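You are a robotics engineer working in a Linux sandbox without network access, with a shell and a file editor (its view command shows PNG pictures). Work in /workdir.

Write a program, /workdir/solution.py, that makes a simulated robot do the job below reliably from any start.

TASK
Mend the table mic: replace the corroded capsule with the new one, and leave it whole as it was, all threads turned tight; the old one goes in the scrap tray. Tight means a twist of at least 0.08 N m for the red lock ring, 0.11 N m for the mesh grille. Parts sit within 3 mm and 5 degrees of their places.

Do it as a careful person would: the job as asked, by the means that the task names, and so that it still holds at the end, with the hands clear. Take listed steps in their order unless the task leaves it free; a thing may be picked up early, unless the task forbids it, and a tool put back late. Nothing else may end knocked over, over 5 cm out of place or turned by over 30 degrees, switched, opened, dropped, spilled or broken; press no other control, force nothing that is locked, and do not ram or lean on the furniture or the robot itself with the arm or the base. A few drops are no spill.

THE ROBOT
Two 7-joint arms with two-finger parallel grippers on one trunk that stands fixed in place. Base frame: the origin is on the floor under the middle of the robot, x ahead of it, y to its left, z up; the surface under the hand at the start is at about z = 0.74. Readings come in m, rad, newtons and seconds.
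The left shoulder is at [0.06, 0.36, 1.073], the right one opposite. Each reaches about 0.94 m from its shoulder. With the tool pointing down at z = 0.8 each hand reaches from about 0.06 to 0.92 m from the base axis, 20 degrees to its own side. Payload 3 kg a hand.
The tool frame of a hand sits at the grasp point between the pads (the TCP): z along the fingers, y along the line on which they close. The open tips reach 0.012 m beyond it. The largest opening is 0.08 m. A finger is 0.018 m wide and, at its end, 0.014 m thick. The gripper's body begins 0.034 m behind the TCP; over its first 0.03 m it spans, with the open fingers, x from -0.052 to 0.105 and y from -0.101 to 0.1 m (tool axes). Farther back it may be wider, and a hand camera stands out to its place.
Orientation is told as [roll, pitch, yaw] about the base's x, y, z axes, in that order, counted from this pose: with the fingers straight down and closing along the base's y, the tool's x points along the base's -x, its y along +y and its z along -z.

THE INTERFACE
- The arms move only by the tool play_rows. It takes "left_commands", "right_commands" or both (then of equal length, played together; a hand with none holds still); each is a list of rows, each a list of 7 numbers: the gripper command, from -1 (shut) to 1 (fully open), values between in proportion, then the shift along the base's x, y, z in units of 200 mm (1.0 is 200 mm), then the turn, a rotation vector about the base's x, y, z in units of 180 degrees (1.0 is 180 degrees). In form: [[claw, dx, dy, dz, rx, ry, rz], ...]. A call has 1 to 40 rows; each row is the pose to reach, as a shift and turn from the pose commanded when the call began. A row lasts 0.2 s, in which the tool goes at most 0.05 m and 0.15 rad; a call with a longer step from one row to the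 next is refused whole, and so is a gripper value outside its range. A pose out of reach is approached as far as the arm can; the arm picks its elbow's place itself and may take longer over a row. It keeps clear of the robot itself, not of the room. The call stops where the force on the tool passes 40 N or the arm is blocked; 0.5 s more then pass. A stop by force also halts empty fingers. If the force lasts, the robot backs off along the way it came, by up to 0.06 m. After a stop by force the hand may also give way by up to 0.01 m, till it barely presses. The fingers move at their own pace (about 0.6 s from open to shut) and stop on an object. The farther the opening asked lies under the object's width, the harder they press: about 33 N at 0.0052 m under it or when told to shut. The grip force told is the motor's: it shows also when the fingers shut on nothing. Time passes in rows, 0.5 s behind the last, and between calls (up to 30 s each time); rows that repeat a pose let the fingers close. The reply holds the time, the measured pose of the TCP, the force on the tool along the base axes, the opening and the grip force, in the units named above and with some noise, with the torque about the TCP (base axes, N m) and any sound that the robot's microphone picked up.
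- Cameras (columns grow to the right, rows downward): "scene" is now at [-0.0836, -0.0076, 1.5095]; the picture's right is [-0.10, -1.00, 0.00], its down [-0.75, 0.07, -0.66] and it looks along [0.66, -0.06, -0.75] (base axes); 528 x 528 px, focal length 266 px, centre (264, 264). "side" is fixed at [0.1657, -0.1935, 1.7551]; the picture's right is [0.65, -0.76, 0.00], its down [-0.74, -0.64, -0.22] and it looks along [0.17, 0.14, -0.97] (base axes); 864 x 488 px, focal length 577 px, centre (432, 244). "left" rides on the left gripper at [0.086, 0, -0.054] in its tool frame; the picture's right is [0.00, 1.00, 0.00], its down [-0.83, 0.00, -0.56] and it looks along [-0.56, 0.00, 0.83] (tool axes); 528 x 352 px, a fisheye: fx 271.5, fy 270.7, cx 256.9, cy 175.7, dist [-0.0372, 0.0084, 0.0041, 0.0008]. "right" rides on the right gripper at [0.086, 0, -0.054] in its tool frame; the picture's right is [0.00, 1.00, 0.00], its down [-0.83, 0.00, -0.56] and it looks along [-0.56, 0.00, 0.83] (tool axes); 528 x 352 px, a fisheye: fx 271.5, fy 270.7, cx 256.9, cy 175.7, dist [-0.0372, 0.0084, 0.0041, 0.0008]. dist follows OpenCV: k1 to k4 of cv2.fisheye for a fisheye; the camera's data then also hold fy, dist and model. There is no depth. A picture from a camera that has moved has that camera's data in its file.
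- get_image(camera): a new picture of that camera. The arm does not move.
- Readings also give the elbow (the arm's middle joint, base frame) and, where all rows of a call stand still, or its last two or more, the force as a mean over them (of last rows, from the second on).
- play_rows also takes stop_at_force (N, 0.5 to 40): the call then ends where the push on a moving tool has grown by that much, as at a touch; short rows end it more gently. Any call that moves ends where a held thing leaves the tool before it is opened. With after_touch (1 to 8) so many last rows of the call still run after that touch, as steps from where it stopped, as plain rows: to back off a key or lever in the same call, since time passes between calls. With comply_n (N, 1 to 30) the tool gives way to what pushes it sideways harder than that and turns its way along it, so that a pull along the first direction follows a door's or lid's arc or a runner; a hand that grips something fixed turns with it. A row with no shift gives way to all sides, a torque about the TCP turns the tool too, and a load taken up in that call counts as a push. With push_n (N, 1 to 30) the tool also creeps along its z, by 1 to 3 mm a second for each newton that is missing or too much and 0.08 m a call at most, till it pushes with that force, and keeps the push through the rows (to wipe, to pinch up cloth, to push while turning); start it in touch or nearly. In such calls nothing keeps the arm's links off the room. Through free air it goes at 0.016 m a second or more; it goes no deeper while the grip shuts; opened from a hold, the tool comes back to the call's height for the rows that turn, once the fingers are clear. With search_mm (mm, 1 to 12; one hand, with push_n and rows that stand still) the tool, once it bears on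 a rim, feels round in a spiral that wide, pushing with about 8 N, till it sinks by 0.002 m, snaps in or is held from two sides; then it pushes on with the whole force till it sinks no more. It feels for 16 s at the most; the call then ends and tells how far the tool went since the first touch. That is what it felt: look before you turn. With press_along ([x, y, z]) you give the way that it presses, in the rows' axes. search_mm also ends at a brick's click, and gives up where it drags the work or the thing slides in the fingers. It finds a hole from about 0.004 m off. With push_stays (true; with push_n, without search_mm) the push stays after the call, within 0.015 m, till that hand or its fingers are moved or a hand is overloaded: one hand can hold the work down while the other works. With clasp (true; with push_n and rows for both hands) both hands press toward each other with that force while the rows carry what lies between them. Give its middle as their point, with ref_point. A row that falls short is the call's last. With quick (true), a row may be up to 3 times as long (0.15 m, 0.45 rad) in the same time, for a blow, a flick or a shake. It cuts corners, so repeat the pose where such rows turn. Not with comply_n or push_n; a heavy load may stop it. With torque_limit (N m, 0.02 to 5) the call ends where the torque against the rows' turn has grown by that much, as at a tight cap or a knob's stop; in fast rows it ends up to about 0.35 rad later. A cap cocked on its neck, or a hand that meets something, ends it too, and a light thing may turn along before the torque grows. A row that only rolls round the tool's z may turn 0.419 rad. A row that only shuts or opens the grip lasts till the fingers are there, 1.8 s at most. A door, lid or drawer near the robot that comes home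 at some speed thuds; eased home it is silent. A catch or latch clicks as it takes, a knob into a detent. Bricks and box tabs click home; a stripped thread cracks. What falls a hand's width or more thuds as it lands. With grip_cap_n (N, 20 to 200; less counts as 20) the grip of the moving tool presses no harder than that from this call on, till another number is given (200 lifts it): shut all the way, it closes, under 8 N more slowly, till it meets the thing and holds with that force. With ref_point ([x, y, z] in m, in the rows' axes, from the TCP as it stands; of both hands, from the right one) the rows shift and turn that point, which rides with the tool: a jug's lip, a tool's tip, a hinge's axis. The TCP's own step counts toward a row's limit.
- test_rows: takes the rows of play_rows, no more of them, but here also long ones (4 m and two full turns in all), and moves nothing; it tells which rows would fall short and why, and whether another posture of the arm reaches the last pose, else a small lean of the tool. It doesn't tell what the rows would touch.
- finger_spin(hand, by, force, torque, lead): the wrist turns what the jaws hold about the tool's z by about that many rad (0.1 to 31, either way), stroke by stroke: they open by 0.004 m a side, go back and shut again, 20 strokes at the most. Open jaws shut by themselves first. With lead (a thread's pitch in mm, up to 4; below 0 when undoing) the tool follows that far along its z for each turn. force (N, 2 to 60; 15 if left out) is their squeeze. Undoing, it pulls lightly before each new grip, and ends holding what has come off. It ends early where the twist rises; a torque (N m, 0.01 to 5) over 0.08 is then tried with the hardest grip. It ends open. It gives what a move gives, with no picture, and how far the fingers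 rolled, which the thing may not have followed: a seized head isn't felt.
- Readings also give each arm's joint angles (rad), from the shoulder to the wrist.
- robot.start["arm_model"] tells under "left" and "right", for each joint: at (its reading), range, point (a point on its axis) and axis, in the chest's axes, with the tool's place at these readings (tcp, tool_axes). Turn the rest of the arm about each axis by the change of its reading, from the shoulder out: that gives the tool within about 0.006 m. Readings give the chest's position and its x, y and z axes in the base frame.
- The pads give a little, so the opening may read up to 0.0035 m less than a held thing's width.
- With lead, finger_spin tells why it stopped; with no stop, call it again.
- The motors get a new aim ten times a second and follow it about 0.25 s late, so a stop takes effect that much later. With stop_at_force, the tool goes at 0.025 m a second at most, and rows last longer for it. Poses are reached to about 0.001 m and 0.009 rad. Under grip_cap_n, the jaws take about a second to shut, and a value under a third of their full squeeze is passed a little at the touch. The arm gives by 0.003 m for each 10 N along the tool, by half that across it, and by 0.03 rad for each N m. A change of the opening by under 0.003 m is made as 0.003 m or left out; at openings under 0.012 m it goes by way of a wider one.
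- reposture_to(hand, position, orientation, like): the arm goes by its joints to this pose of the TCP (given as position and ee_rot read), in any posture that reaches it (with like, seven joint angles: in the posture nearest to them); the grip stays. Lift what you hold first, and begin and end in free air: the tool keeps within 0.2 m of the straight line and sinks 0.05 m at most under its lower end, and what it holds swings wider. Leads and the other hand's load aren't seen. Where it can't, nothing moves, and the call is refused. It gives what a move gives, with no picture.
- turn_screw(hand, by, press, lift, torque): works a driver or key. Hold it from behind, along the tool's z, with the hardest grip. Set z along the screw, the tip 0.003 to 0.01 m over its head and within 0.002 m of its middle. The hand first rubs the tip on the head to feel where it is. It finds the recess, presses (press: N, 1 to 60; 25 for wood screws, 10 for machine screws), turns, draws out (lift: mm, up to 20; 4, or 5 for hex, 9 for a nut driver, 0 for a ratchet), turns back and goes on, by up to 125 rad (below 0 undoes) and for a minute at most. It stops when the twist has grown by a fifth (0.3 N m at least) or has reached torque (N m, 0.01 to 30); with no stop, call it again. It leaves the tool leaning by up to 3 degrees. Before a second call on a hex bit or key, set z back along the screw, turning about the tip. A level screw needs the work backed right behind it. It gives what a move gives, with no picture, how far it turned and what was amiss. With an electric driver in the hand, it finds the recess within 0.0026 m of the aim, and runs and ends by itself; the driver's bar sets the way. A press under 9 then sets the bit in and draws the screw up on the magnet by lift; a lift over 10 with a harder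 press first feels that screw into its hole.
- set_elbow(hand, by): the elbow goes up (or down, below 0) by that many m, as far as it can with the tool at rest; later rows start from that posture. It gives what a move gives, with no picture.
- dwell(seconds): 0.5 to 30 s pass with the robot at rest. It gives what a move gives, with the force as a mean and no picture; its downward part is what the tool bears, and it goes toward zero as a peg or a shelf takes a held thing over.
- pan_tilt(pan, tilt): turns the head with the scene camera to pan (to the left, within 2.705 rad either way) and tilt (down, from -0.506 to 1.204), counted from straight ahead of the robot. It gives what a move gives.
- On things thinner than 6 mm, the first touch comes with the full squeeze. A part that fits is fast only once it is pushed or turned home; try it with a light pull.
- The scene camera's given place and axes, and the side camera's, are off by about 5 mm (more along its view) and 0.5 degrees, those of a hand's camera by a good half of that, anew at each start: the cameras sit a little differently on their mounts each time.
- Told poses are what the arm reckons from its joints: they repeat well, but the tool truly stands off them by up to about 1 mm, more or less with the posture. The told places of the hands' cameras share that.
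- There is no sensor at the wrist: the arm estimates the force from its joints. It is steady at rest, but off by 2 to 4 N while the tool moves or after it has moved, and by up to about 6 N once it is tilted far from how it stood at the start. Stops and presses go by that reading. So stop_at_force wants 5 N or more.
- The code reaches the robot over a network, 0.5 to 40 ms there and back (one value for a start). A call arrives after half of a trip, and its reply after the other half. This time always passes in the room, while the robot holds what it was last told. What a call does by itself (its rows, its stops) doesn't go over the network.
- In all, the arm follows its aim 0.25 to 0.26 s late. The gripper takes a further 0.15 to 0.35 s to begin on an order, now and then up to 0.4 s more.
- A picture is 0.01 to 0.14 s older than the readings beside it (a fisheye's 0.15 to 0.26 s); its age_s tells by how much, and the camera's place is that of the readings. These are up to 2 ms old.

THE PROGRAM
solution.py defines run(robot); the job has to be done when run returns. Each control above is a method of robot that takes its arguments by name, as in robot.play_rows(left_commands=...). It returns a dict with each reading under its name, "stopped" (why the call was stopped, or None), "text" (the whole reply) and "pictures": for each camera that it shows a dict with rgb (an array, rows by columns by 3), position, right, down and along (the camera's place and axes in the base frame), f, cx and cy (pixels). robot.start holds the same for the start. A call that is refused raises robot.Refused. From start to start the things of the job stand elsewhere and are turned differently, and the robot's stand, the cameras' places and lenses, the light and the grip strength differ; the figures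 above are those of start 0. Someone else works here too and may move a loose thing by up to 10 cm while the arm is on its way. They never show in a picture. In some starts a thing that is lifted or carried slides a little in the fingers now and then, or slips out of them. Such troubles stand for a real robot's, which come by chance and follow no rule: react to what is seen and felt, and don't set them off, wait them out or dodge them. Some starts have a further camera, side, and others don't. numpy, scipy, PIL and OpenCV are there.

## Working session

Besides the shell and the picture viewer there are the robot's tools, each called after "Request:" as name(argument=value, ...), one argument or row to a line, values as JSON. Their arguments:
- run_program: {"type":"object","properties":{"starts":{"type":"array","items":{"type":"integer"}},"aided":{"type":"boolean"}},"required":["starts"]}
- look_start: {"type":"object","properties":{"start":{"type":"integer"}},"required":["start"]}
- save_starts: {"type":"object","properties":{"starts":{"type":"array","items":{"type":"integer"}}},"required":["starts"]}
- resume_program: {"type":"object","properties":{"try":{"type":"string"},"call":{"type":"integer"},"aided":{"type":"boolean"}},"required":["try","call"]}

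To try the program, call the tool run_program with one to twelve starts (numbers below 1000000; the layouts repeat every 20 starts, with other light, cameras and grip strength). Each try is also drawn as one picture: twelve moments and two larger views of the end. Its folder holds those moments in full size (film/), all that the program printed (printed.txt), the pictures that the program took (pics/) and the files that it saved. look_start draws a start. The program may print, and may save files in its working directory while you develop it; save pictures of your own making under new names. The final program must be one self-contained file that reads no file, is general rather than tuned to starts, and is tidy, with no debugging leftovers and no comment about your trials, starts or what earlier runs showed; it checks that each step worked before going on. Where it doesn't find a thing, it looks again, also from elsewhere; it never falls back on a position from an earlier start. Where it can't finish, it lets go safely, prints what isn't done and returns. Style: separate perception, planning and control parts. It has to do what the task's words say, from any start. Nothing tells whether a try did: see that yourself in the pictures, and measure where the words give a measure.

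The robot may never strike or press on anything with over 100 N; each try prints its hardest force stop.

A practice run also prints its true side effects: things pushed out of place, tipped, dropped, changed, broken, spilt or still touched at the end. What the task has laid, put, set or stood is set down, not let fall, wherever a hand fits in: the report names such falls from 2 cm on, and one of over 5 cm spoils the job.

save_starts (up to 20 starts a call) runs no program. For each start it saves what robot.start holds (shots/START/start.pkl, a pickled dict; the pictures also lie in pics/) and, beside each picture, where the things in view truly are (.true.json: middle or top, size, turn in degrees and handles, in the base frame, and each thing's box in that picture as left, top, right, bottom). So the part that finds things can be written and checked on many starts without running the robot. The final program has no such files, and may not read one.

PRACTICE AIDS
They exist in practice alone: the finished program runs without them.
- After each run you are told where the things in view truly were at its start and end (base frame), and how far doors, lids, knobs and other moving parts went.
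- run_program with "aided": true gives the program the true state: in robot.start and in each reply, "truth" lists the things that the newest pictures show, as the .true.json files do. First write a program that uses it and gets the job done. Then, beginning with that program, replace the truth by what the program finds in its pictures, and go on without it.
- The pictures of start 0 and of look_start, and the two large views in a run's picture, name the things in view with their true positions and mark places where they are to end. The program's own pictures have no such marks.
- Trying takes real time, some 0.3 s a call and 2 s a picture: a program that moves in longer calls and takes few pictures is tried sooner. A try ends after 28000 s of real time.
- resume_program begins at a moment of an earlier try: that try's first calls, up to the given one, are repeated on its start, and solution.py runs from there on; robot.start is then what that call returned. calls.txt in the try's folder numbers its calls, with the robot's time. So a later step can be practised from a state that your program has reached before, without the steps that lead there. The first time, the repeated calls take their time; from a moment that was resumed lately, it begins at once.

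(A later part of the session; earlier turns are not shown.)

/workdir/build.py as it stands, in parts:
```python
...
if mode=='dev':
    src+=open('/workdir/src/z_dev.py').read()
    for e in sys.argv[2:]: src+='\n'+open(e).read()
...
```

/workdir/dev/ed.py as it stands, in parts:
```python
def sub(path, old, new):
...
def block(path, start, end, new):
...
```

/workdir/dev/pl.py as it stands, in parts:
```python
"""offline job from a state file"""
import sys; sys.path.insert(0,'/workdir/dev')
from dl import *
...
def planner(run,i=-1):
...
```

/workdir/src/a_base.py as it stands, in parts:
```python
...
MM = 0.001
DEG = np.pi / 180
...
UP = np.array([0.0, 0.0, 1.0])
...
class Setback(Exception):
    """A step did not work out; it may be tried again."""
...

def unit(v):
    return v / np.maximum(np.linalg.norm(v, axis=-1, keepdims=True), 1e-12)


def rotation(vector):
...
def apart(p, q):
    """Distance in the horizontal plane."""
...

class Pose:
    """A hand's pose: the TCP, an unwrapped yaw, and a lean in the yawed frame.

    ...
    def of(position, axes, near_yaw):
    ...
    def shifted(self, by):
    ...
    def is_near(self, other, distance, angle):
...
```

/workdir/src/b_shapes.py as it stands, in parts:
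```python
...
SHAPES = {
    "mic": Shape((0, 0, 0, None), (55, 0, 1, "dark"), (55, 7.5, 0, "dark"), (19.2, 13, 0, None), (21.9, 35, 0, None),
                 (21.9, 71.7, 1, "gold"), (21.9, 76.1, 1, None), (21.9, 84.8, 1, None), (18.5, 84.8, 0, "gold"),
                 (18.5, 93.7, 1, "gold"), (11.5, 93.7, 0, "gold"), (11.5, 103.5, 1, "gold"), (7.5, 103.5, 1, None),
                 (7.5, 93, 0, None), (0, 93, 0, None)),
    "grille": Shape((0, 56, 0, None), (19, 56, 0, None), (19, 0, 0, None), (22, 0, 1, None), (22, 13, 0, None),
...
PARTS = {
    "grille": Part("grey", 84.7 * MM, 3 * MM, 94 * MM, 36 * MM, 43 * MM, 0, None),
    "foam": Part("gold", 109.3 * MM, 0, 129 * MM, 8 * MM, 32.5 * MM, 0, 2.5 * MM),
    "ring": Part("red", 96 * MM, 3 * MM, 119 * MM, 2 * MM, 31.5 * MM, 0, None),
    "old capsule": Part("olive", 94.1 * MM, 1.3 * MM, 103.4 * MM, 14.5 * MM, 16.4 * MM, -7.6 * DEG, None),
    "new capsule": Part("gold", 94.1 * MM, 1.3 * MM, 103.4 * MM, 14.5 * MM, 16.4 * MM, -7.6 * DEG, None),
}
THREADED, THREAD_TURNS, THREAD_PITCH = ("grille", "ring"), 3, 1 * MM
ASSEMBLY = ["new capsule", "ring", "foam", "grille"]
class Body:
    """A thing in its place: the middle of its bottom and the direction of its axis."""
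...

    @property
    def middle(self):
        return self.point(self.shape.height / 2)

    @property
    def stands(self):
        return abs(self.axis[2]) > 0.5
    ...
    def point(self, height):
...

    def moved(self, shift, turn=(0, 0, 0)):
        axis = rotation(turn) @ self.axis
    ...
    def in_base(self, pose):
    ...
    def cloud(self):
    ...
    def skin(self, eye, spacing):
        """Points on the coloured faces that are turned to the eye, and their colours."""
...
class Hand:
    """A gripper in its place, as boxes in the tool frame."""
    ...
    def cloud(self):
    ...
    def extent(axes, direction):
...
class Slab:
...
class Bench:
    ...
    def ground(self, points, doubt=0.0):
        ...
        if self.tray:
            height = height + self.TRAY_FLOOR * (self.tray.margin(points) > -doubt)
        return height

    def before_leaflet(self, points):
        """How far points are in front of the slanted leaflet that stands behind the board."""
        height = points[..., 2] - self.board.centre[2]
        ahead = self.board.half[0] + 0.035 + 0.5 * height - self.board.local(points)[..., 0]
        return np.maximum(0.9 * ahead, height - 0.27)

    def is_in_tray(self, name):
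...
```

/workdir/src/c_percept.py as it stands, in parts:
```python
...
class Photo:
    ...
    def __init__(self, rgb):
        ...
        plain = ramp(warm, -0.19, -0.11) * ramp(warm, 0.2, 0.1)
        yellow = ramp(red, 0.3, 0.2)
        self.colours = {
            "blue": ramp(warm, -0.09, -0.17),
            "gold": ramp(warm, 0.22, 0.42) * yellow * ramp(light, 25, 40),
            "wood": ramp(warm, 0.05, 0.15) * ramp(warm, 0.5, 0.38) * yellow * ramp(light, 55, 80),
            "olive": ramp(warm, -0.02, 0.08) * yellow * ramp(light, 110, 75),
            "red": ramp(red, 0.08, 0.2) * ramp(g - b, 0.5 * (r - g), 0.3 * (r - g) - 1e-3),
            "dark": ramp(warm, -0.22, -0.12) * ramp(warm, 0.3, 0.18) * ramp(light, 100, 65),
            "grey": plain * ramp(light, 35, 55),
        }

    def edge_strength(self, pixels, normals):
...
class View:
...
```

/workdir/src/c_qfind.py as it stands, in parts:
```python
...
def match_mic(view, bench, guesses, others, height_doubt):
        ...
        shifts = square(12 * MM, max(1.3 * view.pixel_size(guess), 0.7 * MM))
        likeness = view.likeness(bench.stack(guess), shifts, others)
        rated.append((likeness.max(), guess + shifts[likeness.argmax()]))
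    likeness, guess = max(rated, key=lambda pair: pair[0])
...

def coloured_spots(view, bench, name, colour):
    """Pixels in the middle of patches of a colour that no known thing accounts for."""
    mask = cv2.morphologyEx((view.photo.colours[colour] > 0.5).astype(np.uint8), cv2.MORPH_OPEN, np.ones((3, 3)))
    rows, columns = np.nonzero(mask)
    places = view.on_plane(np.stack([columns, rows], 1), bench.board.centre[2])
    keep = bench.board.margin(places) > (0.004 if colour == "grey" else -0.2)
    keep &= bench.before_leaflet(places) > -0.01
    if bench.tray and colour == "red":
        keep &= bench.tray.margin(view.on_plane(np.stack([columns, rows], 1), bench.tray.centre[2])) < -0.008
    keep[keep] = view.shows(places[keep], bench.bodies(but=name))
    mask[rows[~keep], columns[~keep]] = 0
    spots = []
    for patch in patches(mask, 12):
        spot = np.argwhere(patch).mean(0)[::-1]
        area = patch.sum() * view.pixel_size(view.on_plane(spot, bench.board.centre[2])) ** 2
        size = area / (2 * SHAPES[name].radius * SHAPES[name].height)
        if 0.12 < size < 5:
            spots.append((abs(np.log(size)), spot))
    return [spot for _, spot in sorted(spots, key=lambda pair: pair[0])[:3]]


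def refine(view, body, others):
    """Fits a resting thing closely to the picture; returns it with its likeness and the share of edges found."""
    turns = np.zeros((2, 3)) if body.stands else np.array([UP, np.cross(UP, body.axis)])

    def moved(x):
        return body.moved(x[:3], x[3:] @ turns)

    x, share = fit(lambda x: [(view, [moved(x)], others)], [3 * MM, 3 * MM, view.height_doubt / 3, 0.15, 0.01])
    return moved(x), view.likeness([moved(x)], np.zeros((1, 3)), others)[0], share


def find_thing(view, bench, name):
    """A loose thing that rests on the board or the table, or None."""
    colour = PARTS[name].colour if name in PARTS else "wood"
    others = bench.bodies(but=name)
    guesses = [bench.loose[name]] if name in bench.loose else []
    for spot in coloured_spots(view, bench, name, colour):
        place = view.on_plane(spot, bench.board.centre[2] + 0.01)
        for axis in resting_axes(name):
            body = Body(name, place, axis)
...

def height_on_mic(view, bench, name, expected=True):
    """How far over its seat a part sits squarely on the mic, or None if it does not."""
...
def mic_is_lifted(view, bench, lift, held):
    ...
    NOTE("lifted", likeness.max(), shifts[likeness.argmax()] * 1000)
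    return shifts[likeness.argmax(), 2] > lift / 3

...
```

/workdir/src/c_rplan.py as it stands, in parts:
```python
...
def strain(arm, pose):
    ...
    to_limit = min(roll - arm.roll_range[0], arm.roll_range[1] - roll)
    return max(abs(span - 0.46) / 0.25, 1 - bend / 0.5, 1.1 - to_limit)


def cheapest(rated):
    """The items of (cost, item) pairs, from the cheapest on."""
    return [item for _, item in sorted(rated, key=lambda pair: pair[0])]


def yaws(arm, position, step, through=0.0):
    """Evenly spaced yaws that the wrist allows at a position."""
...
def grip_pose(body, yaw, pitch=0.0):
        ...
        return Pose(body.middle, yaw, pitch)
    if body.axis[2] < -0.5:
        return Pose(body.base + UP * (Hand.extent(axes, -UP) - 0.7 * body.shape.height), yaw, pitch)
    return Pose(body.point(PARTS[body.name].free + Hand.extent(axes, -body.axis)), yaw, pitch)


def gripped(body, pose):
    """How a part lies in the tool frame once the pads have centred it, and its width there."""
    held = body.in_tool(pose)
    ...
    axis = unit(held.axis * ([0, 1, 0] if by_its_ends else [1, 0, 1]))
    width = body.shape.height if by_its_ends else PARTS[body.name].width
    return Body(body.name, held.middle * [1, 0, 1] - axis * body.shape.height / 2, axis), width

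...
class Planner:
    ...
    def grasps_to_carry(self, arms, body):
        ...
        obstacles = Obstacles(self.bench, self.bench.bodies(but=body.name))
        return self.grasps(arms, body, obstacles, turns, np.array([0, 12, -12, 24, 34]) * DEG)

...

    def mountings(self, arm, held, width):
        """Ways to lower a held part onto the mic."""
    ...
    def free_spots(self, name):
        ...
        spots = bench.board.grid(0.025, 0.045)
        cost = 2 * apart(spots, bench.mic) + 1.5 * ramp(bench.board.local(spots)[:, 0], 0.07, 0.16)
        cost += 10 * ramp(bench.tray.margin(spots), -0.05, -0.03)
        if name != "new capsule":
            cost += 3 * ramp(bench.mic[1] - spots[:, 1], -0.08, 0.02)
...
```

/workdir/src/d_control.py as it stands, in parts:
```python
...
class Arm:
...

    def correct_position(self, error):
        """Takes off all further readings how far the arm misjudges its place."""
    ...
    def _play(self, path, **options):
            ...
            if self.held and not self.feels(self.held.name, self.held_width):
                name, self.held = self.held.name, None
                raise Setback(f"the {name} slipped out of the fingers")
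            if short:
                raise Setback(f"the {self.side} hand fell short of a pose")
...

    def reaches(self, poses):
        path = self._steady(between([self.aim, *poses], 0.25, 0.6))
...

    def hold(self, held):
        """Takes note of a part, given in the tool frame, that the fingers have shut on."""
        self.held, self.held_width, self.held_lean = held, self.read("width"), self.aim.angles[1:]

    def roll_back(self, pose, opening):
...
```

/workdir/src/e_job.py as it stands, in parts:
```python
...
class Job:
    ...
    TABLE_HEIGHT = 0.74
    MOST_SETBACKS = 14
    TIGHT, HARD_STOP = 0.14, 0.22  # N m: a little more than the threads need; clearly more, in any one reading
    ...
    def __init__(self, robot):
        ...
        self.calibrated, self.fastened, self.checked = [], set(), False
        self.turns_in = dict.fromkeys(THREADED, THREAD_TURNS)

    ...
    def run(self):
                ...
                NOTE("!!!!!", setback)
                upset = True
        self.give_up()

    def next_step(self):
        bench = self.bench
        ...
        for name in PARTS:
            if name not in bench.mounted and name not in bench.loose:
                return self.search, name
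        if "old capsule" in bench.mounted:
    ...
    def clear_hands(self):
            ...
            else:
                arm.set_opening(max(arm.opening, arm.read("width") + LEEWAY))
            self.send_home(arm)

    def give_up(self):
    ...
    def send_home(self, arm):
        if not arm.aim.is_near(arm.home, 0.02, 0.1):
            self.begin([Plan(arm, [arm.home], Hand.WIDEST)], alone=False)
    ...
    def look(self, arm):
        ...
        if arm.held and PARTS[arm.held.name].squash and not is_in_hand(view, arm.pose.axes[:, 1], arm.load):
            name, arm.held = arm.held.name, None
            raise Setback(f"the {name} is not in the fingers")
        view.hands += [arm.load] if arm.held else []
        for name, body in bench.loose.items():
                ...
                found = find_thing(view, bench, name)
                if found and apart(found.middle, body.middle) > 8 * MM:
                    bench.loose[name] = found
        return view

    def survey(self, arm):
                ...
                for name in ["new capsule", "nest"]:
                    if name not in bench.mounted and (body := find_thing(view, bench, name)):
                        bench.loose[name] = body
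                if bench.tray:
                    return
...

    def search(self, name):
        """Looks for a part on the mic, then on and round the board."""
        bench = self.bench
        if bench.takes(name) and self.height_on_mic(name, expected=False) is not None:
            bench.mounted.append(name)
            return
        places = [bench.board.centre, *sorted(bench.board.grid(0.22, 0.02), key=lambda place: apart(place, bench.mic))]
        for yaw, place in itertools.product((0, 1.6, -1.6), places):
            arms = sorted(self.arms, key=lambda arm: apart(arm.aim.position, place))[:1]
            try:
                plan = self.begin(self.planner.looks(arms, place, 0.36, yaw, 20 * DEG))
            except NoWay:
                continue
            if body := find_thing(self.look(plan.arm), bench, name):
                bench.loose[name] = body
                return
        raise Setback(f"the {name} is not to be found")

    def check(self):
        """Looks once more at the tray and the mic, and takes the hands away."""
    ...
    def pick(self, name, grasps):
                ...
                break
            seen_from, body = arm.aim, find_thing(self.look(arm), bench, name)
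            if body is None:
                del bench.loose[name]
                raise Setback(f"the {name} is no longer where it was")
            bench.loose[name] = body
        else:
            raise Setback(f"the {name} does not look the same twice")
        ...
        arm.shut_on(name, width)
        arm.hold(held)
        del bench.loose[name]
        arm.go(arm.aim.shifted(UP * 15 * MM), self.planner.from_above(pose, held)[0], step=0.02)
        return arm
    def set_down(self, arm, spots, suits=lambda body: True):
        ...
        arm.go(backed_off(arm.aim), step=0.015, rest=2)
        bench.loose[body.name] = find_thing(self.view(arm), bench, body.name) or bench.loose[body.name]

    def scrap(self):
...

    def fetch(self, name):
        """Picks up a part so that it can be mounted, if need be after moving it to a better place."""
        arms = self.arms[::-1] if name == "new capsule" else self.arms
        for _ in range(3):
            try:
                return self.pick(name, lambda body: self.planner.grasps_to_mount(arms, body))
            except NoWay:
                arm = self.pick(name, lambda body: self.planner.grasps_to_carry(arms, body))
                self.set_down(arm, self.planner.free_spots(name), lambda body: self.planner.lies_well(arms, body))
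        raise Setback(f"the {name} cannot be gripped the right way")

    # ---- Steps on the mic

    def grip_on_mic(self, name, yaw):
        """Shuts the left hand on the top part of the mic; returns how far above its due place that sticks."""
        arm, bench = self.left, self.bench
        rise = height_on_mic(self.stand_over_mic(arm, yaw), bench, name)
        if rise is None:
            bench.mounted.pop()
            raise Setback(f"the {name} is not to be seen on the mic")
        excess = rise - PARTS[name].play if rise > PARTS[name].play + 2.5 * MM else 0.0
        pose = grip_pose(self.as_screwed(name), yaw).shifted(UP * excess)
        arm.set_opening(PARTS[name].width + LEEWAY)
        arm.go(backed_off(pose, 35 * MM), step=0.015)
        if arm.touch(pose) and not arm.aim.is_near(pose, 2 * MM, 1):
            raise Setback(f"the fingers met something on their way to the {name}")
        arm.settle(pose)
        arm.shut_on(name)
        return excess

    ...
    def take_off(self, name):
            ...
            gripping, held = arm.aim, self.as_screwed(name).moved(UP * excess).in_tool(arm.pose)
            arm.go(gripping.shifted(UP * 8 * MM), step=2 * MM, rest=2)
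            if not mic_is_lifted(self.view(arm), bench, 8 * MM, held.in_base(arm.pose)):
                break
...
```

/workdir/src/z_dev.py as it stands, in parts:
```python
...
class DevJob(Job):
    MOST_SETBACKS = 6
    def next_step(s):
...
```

```bash
cd /workdir; cat > /tmp/p6.py <<'EOF'
import sys; sys.path.insert(0,'/workdir/dev')
from ed import *
# ---- shapes
sub('b_shapes.py','''THREADED, THREAD_TURNS''','''CLEAR_MATCH = {"grille": 0.17, "foam": 0.4, "ring": 0.28, "old capsule": 0.2, "new capsule": 0.16, "nest": 0.3}
THREADED, THREAD_TURNS''')
sub('b_shapes.py','''    @property
    def lowest(self):''','''    @property
    def is_upside_down(self):
        return self.axis[2] < -0.5

    @property
    def lowest(self):''')
sub('b_shapes.py','''            height = height + self.TRAY_FLOOR * (self.tray.margin(points) > -doubt)
''','''            height = height + self.TRAY_FLOOR * (self.tray.margin(points) > -doubt)
        if self.mic is not None:
            height = height + np.interp(apart(points, self.mic) - doubt, *SHAPES["mic"].section[3:1:-1].T, right=0)
''')
sub('b_shapes.py','''        """How far points are in front of the slanted leaflet that stands behind the board."""
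        height = points[..., 2] - self.board.centre[2]
        ahead = self.board.half[0] + 0.035 + 0.5 * height - self.board.local(points)[..., 0]
        return np.maximum(0.9 * ahead, height - 0.27)
''','''        """How far points are before, over or beside the slanted leaflet that stands behind the board."""
        height, local = points[..., 2] - self.board.centre[2], self.board.local(points)
        ahead = self.board.half[0] + 0.035 + 0.5 * height - local[..., 0]
        return np.max([0.9 * ahead, height - 0.27, np.abs(local[..., 1]) - 0.22], axis=0)
''')
# ---- percept
sub('c_percept.py','''"olive": ramp(warm, -0.02, 0.08) * yellow * ramp(light, 110, 75),''','''"olive": ramp(warm, 0.02, 0.08) * ramp(warm, 0.4, 0.27) * yellow * ramp(light, 145, 115),''')
sub('c_percept.py','''            "grey": plain * ramp(light, 35, 55),
''','''            "grey": plain * ramp(light, 35, 55),
            "mesh": plain * ramp(grain / (np.median(grain) + 2), 1.4, 2.6),
''')
sub('c_percept.py','''        yellow = ramp(red, 0.3, 0.2)
''','''        yellow = ramp(red, 0.3, 0.2)
        speckle = cv2.blur(np.abs(rgb.mean(2) - cv2.medianBlur(rgb.mean(2), 5)), (3, 3))
        grain = cv2.medianBlur(np.minimum(16 * speckle, 255).astype(np.uint8), 11)
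''')
sub('c_qfind.py','''        likeness = view.likeness(bench.stack(guess), shifts, others)
''','''        mic, *parts = bench.stack(guess)
        likeness = view.likeness([mic], shifts, [*parts, *others])
''')
block('c_qfind.py','def coloured_spots(','def height_on_mic(','''def coloured_spots(view, bench, name, colour):
    """Pixels in the middle of patches of a colour that no known thing accounts for."""
    mask = cv2.morphologyEx((view.photo.colours[colour] > 0.5).astype(np.uint8), cv2.MORPH_OPEN, np.ones((3, 3)))
    rows, columns = np.nonzero(mask)
    places = view.on_plane(np.stack([columns, rows], 1), bench.board.centre[2])
    keep = bench.board.margin(places) > (0.004 if colour == "grey" else -0.25)
    keep &= bench.before_leaflet(places) > -0.03
    if bench.tray and colour == "red":
        keep &= bench.tray.margin(view.on_plane(np.stack([columns, rows], 1), bench.tray.centre[2])) < -0.008
    keep[keep] = view.shows(places[keep], bench.bodies(but=name))
    mask[rows[~keep], columns[~keep]] = 0
    spots = []
    for patch in patches(mask, 12):
        spot = np.argwhere(patch).mean(0)[::-1]
        area = patch.sum() * view.pixel_size(view.on_plane(spot, bench.board.centre[2])) ** 2
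        size = area / (2 * SHAPES[name].radius * SHAPES[name].height)
        if 0.12 < size < 5:
            spots.append((abs(np.log(size)), spot))
    return cheapest(spots)[:3]


def refine(view, body, others):
    """Fits a resting thing closely to the picture; returns it and how well it matches, 1 for a clear match."""
    turns = np.zeros((2, 3)) if body.stands else np.array([UP, np.cross(UP, body.axis)])

    def moved(x):
        return body.moved(x[:3], x[3:] @ turns)

    x, share = fit(lambda x: [(view, [moved(x)], others)], [3 * MM, 3 * MM, view.height_doubt / 3, 0.15, 0.01])
    body, colour = moved(x), colour_of(body.name)
    match = share * view.likeness([body], np.zeros((1, 3)), others)[0] / CLEAR_MATCH[body.name]
    match *= 1 if colour == "grey" else 1 - 2 * view.spill(body, colour)
    return body, match * ramp(view.shows(body.cloud(), others).mean(), 0.4, 0.8)


def colour_of(name):
    return PARTS[name].colour if name in PARTS else "wood"


def find_thing(view, bench, name, enough=1.0):
    """A loose thing that rests on the board or the table, or None."""
    colour, known, others = colour_of(name), bench.loose.get(name), bench.bodies(but=name)
    spots = coloured_spots(view, bench, name, colour)
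    spots += coloured_spots(view, bench, name, "mesh") if name == "grille" else []
    guesses = [known] if known else []
    for spot, axis in itertools.product(spots, resting_axes(name)):
        place = view.on_plane(spot, bench.board.centre[2] + 0.01)
        body = Body(name, place, axis)
        body = body.moved(UP * (bench.ground(place) - body.lowest))
        points, colours = body.skin(view.eye, body.shape.radius / 4)
        if (colours == colour).any():
            middle = points[colours == colour].mean(0)
            guesses.append(body.moved(view.on_plane(spot, middle[2]) - middle))
    rated = []
    for body in guesses:
        shifts = square(0.45 * body.shape.radius, max(1.3 * view.pixel_size(body.middle), body.shape.radius / 18))
        near = [other for other in others if apart(other.middle, body.middle) < 0.2]
        likeness = view.likeness([body], shifts, near)
        rated.append((-likeness.max(), body.moved(shifts[likeness.argmax()])))
    ranked, fitted = cheapest(rated), []
    for rest, count in ((-1, 1), (0, 3), (1, 2)):
        fitted += [refine(view, body, others) for body in ranked if round(body.axis[2]) == rest][:count]

    def merit(body, match):
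        return match * (1.3 if known and body.rests_like(known) else 1)

    body, match = max(fitted, key=lambda entry: merit(*entry), default=(None, 0))
    DRAW((fitted, colour, others))
    NOTE(name, [(round(float(m), 1), b.axis.round(1).tolist()) for b, m in fitted if m > 0.6 * match])
    return body if match > enough else None


''')
sub('c_qfind.py','''        fitted += [refine(view, body, others) for body in ranked if round(body.axis[2]) == rest][:count]''','''        fitted += [refine(view, body, others) for body in [b for b in ranked if round(b.axis[2]) == rest][:count]]''')
sub('c_qfind.py','''return shifts[likeness.argmax(), 2] > lift / 3''','''return shifts[likeness.argmax(), 2] > lift / 2''')
sub('b_shapes.py','''    def moved(self, shift''','''    def rests_like(self, other):
        """Whether this is in about the same place as another and the same way up."""
        return apart(self.middle, other.middle) < 20 * MM and abs(self.axis[2] - other.axis[2]) < 0.5

    def moved(self, shift''')
block('c_rplan.py','def cheapest(','def yaws(','')
sub('a_base.py','class Pose:','''def cheapest(rated):
    """The items of (cost, item) pairs, from the cheapest on."""
    return [item for _, item in sorted(rated, key=lambda pair: pair[0])]


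class Pose:''')
# ---- planning
sub('c_rplan.py','''    return max(abs(span - 0.46) / 0.25, 1 - bend / 0.5, 1.1 - to_limit)''','''    across = max(-arm.sign * pose.position[1], -arm.sign * (flange + arm.shoulder)[1])
    return max(abs(span - 0.46) / 0.25, 1 - bend / 0.5, 1.1 - to_limit, (across - 0.2) / 0.08)''')
sub('c_rplan.py','''    if body.axis[2] < -0.5:
        return Pose(body.base + UP * (Hand.extent(axes, -UP) - 0.7 * body.shape.height), yaw, pitch)''','''    if body.is_upside_down:
        return Pose(body.point(max(0.46 * body.shape.height, 9 * MM) - Hand.extent(axes, body.axis)), yaw, pitch)''')
sub('c_rplan.py','''    width = body.shape.height if by_its_ends else PARTS[body.name].width
''','''    width = 2 * body.shape.radius - 1 * MM if body.is_upside_down else PARTS[body.name].width
    width = body.shape.height if by_its_ends else width
''')
sub('c_rplan.py','np.array([0, 12, -12, 24, 34]) * DEG)','np.array([0, 12, -12, 24, -22, 34, -29, 44]) * DEG)')
sub('c_rplan.py','''        if body.axis[2] < -0.5:
            return
        pitches = np.array([0, 12, -12, 24] if body.stands else [34, 28, 22, 16]) * DEG
        obstacles = Obstacles(self.bench, self.bench.bodies(but=body.name))
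        for plan in self.grasps(arms, body, obstacles, [0.0], pitches):
            if next(self.mountings(plan.arm, *gripped(body, plan.poses[-1])), None):
''','''        pitches = [0] if body.is_upside_down else [0, 12, -12, 24] if body.stands else [34, 28, 22, 16]
        obstacles = Obstacles(self.bench, self.bench.bodies(but=body.name))
        for plan in self.grasps(arms, body, obstacles, [0.0], np.array(pitches) * DEG):
            if body.is_upside_down or next(self.mountings(plan.arm, *gripped(body, plan.poses[-1])), None):
''')
sub('c_rplan.py','''    def mountings(self''','''    def offerings(self, arm):
        """Poses in which a hand holds a part out to the other one."""
        for x, spin in itertools.product((0.42, 0.36), (-45, 45)):
            place = np.array([x, 0.0, self.bench.top() + 0.13])
            axes = rotation([0, spin * DEG, 0]) @ Pose(place, 0, 0, -arm.sign * 90 * DEG).axes
            yield Plan(arm, [Pose.of(place, axes, 0)], None)

    def takings(self, arm, giver):
        """Ways to take a part from the far end, with the fingers across those that hold it."""
        body, (x, y, z), rated = giver.load, giver.pose.axes.T, []
        for side in (1, -1):
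            pose = Pose.of(body.point(PARTS[body.name].free + Hand.TIP + 2 * MM), np.array([side * y, side * x, -z]).T, 0)
            rated.append((abs(pose.yaw), Plan(arm, [backed_off(pose, 0.12), pose], 2 * body.shape.radius + LEEWAY)))
        return cheapest(rated)

    def mountings(self''')
sub('c_rplan.py','''        cost = 2 * apart(spots, bench.mic) + 1.5 * ramp(bench.board.local(spots)[:, 0], 0.07, 0.16)
''','''        cost = 2 * apart(spots, bench.mic) + 1.5 * ramp(bench.board.local(spots)[:, 0], 0.07, 0.16)
        cost += (4 if name == "grille" else 1.5) * ramp(bench.board.local(spots)[:, 0], 0.02, -0.11)
''')
# ---- job
sub('e_job.py','''        self.turns_in = dict''','''        self.unsure, self.lost_at = set(), {}
        self.turns_in = dict''')
sub('e_job.py','''            if name not in bench.mounted and name not in bench.loose:
''','''            if name in self.unsure or (name not in bench.mounted and name not in bench.loose):
''')
sub('e_job.py','''            else:
                arm.set_opening(max(arm.opening, arm.read("width") + LEEWAY))
''','''            elif not arm.is_home:
                arm.set_opening(max(arm.opening, arm.read("width") + LEEWAY))
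                if arm.reaches([backed_off(arm.aim)]):
                    arm.go(backed_off(arm.aim), step=0.015)
''')
sub('e_job.py','''if not arm.aim.is_near(arm.home, 0.02, 0.1):''','''if not arm.is_home:''')
sub('d_control.py','''    def correct_position(''','''    @property
    def is_home(self):
        return self.aim.is_near(self.home, 0.02, 0.1)

    def correct_position(''')
sub('e_job.py','''            name, arm.held = arm.held.name, None
            raise Setback(f"the {name} is not in the fingers")
''','''            raise arm.loss()
''')
sub('d_control.py','''                name, self.held = self.held.name, None
                raise Setback(f"the {name} slipped out of the fingers")
''','''                raise self.loss()
''')
sub('d_control.py','''    def reaches(self''','''    def loss(self):
        body, self.held = self.load, None
        return Lost(body, f"the {body.name} slipped out of the fingers")

    def reaches(self''')
sub('a_base.py','''def unit(v):''','''class Lost(Setback):
    """A part is not where it was last known to be."""

    def __init__(self, body, message):
        super().__init__(message)
        self.body = body


def unit(v):''')
sub('e_job.py','''                upset = True
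''','''                upset = True
                if isinstance(setback, Lost):
                    self.lost_at[setback.body.name] = setback.body.middle
''')
sub('e_job.py','''                if found and apart(found.middle, body.middle) > 8 * MM:
                    bench.loose[name] = found
        return view
''','''                if found and apart(found.middle, body.middle) > 12 * MM:
                    self.note(found)
        return view

    def note(self, body):
        """Takes note of a loose thing that has been seen from afar only."""
        self.bench.loose[body.name] = body
        self.unsure |= {body.name} & set(PARTS)

    def look_down(self, place, distance, yaw):
        """The view of a place on the table, or None if no hand can take it."""
        arms = [self.left] if place[1] > -0.22 else [self.right]
        try:
            plans = self.planner.looks(arms, np.r_[place[:2], self.bench.board.centre[2]], distance, yaw, 20 * DEG)
            return self.look(self.begin(plans).arm)
        except NoWay:
            return None

    def inspect(self, name):
        """Looks closely at a part that was seen from afar; returns whether it is there."""
        bench = self.bench
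        for yaw in (0, 1.6, -1.6):
            place = bench.loose[name].middle
            view = self.look_down(place, 0.2, yaw)
            earlier = bench.loose.pop(name)
            body = view and find_thing(view, bench, name)
            bench.loose[name] = body or earlier
            if body and apart(body.middle, place) < 0.06:
                self.unsure.discard(name)
                return True
        self.lost_at[name] = bench.loose.pop(name).middle
        self.unsure.discard(name)
        return False
''')
sub('e_job.py','''                    if name not in bench.mounted and (body := find_thing(view, bench, name)):
                        bench.loose[name] = body
''','''                    if name not in (*bench.mounted, *bench.loose) and (body := find_thing(view, bench, name)):
                        self.note(body)
''')
block('e_job.py','    def search(self','    def check(self','''    def search(self, name):
        """Looks for a part where it was last seen, on the mic, and then on and round the board."""
        bench = self.bench
        if name in bench.loose and self.inspect(name):
            return
        last = self.lost_at.get(name, bench.mic)
        if bench.takes(name) and self.height_on_mic(name, expected=False) is not None:
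            bench.mounted.append(name)
            return
        places = sorted(bench.board.grid(0.2, -0.02), key=lambda place: apart(place, last))
        for yaw, place in [(0, last), (1.6, last), (-1.6, last), *itertools.product((0, 1.6, -1.6), places)]:
            view = self.look_down(place, 0.3, yaw)
            if view and (body := find_thing(view, bench, name, enough=0.7)):
                self.note(body)
                if self.inspect(name):
                    return
        raise Setback(f"the {name} is not to be found")

''')
sub('e_job.py','''            seen_from, body = arm.aim, find_thing(self.look(arm), bench, name)
            if body is None:
                del bench.loose[name]
                raise Setback(f"the {name} is no longer where it was")
            bench.loose[name] = body
''','''            seen_from, earlier = arm.aim, bench.loose[name]
            body = find_thing(self.look(arm), bench, name)
            if not (body and body.rests_like(earlier)):
                self.note(body or earlier)
                raise Setback(f"the {name} is no longer as it was")
            bench.loose[name] = body
''')
sub('e_job.py','''        bench.loose[body.name] = find_thing(self.view(arm), bench, body.name) or bench.loose[body.name]
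''','''        found = find_thing(self.view(arm), bench, body.name)
        if found and found.rests_like(bench.loose[body.name]):
            bench.loose[body.name] = found
        else:
            self.note(found or bench.loose[body.name])
''')
block('e_job.py','    def fetch(self','    # ---- Steps on the mic','''    def fetch(self, name):
        """Picks up a part so that it can be mounted, or else moves it to a better place; returns the arm that has it."""
        arms = self.arms[::-1] if name == "new capsule" else self.arms
        try:
            arm = self.pick(name, lambda body: self.planner.grasps_to_mount(arms, body))
        except NoWay:
            axis = self.bench.loose[name].axis
            arm = self.pick(name, lambda body: self.planner.grasps_to_carry(arms, body))
            self.set_down(arm, self.planner.free_spots(name),
                          lambda body: (body.stands or body.axis @ axis < 0.9) and self.planner.lies_well(arms, body))
            raise Setback(f"the {name} had to be moved for a better grip") from None
        return self.turn_over(arm) if arm.load.is_upside_down else arm

    def turn_over(self, giver):
        """Passes a part that is held upside down to the other hand; returns that arm."""
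        taker, name = self.other(giver), giver.held.name
        self.begin(self.planner.offerings(giver))
        pose = self.begin(self.planner.takings(taker, giver), alone=False).poses[-1]
        taker.go(backed_off(pose, 45 * MM), step=0.02)
        if taker.touch(pose) and not taker.aim.is_near(pose, 3 * MM, 1):
            raise Setback(f"the fingers met something on their way to the {name}")
        held, width = gripped(giver.load, taker.pose)
        taker.shut_on(name, width)
        giver.set_opening(giver.held_width + LEEWAY)
        taker.hold(held, lean=np.zeros(2))
        giver.go(backed_off(giver.aim, 0.12), step=0.015)
        return taker

''')
sub('d_control.py','''    def hold(self, held):
        """Takes note of a part, given in the tool frame, that the fingers have shut on."""
        self.held, self.held_width, self.held_lean = held, self.read("width"), self.aim.angles[1:]
''','''    def hold(self, held, lean=(0.0, 0.0)):
        """Takes note of a part in the fingers, given in the tool frame, and of the lean at which it would rest."""
        self.held, self.held_width, self.held_lean = held, self.read("width"), lean
''')
sub('e_job.py','taker.hold(held, lean=np.zeros(2))','taker.hold(held)')
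sub('e_job.py','''        arm.hold(held)
        del bench.loose[name]
''','''        arm.hold(held, pose.angles[1:])
        del bench.loose[name]
        self.unsure.discard(name)
''')
sub('e_job.py','''            arm.go(gripping.shifted(UP * 8 * MM), step=2 * MM, rest=2)
            if not mic_is_lifted(self.view(arm), bench, 8 * MM, held.in_base(arm.pose)):''','''            arm.go(gripping.shifted(UP * 12 * MM), step=2 * MM, rest=2)
            if not mic_is_lifted(self.view(arm), bench, 12 * MM, held.in_base(arm.pose)):''')
sub('e_job.py','MOST_SETBACKS = 14','MOST_SETBACKS = 25')
sub('z_dev.py','MOST_SETBACKS = 6','MOST_SETBACKS = 8')
EOF
python3 /tmp/p6.py; python3 build.py dev
cat > dev/inject.py <<'EOF'
DevJob.MOST_SETBACKS = 16
_play0 = Arm._play
INJ = dict(n=0, rng=None, p=0.22, most=6)
def _play1(self, path, **options):
    if INJ['rng'] is None: INJ['rng'] = np.random.default_rng(int(self.robot.start['pictures']['scene']['rgb'].sum()) if 'scene' in self.robot.start['pictures'] else 1)
    rng = INJ['rng']
    if self.held and not options and len(path) >= 6 and INJ['n'] < INJ['most'] and path[0][0].position[2] + path[-1][0].position[2] > 1.6 and rng.random() < INJ['p']:
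        k = int(rng.integers(0, len(path) - 3)); INJ['n'] += 1
        log('INJECT', self.held.name, path[k + 2][0].position)
        path = [(p, self.held_width + 6 * MM if k <= i < k + 4 else o) for i, (p, o) in enumerate(path)] + path[-1:] * 4
    return _play0(self, path, **options)
Arm._play = _play1
EOF
```

```text
dev 2014 lines
```

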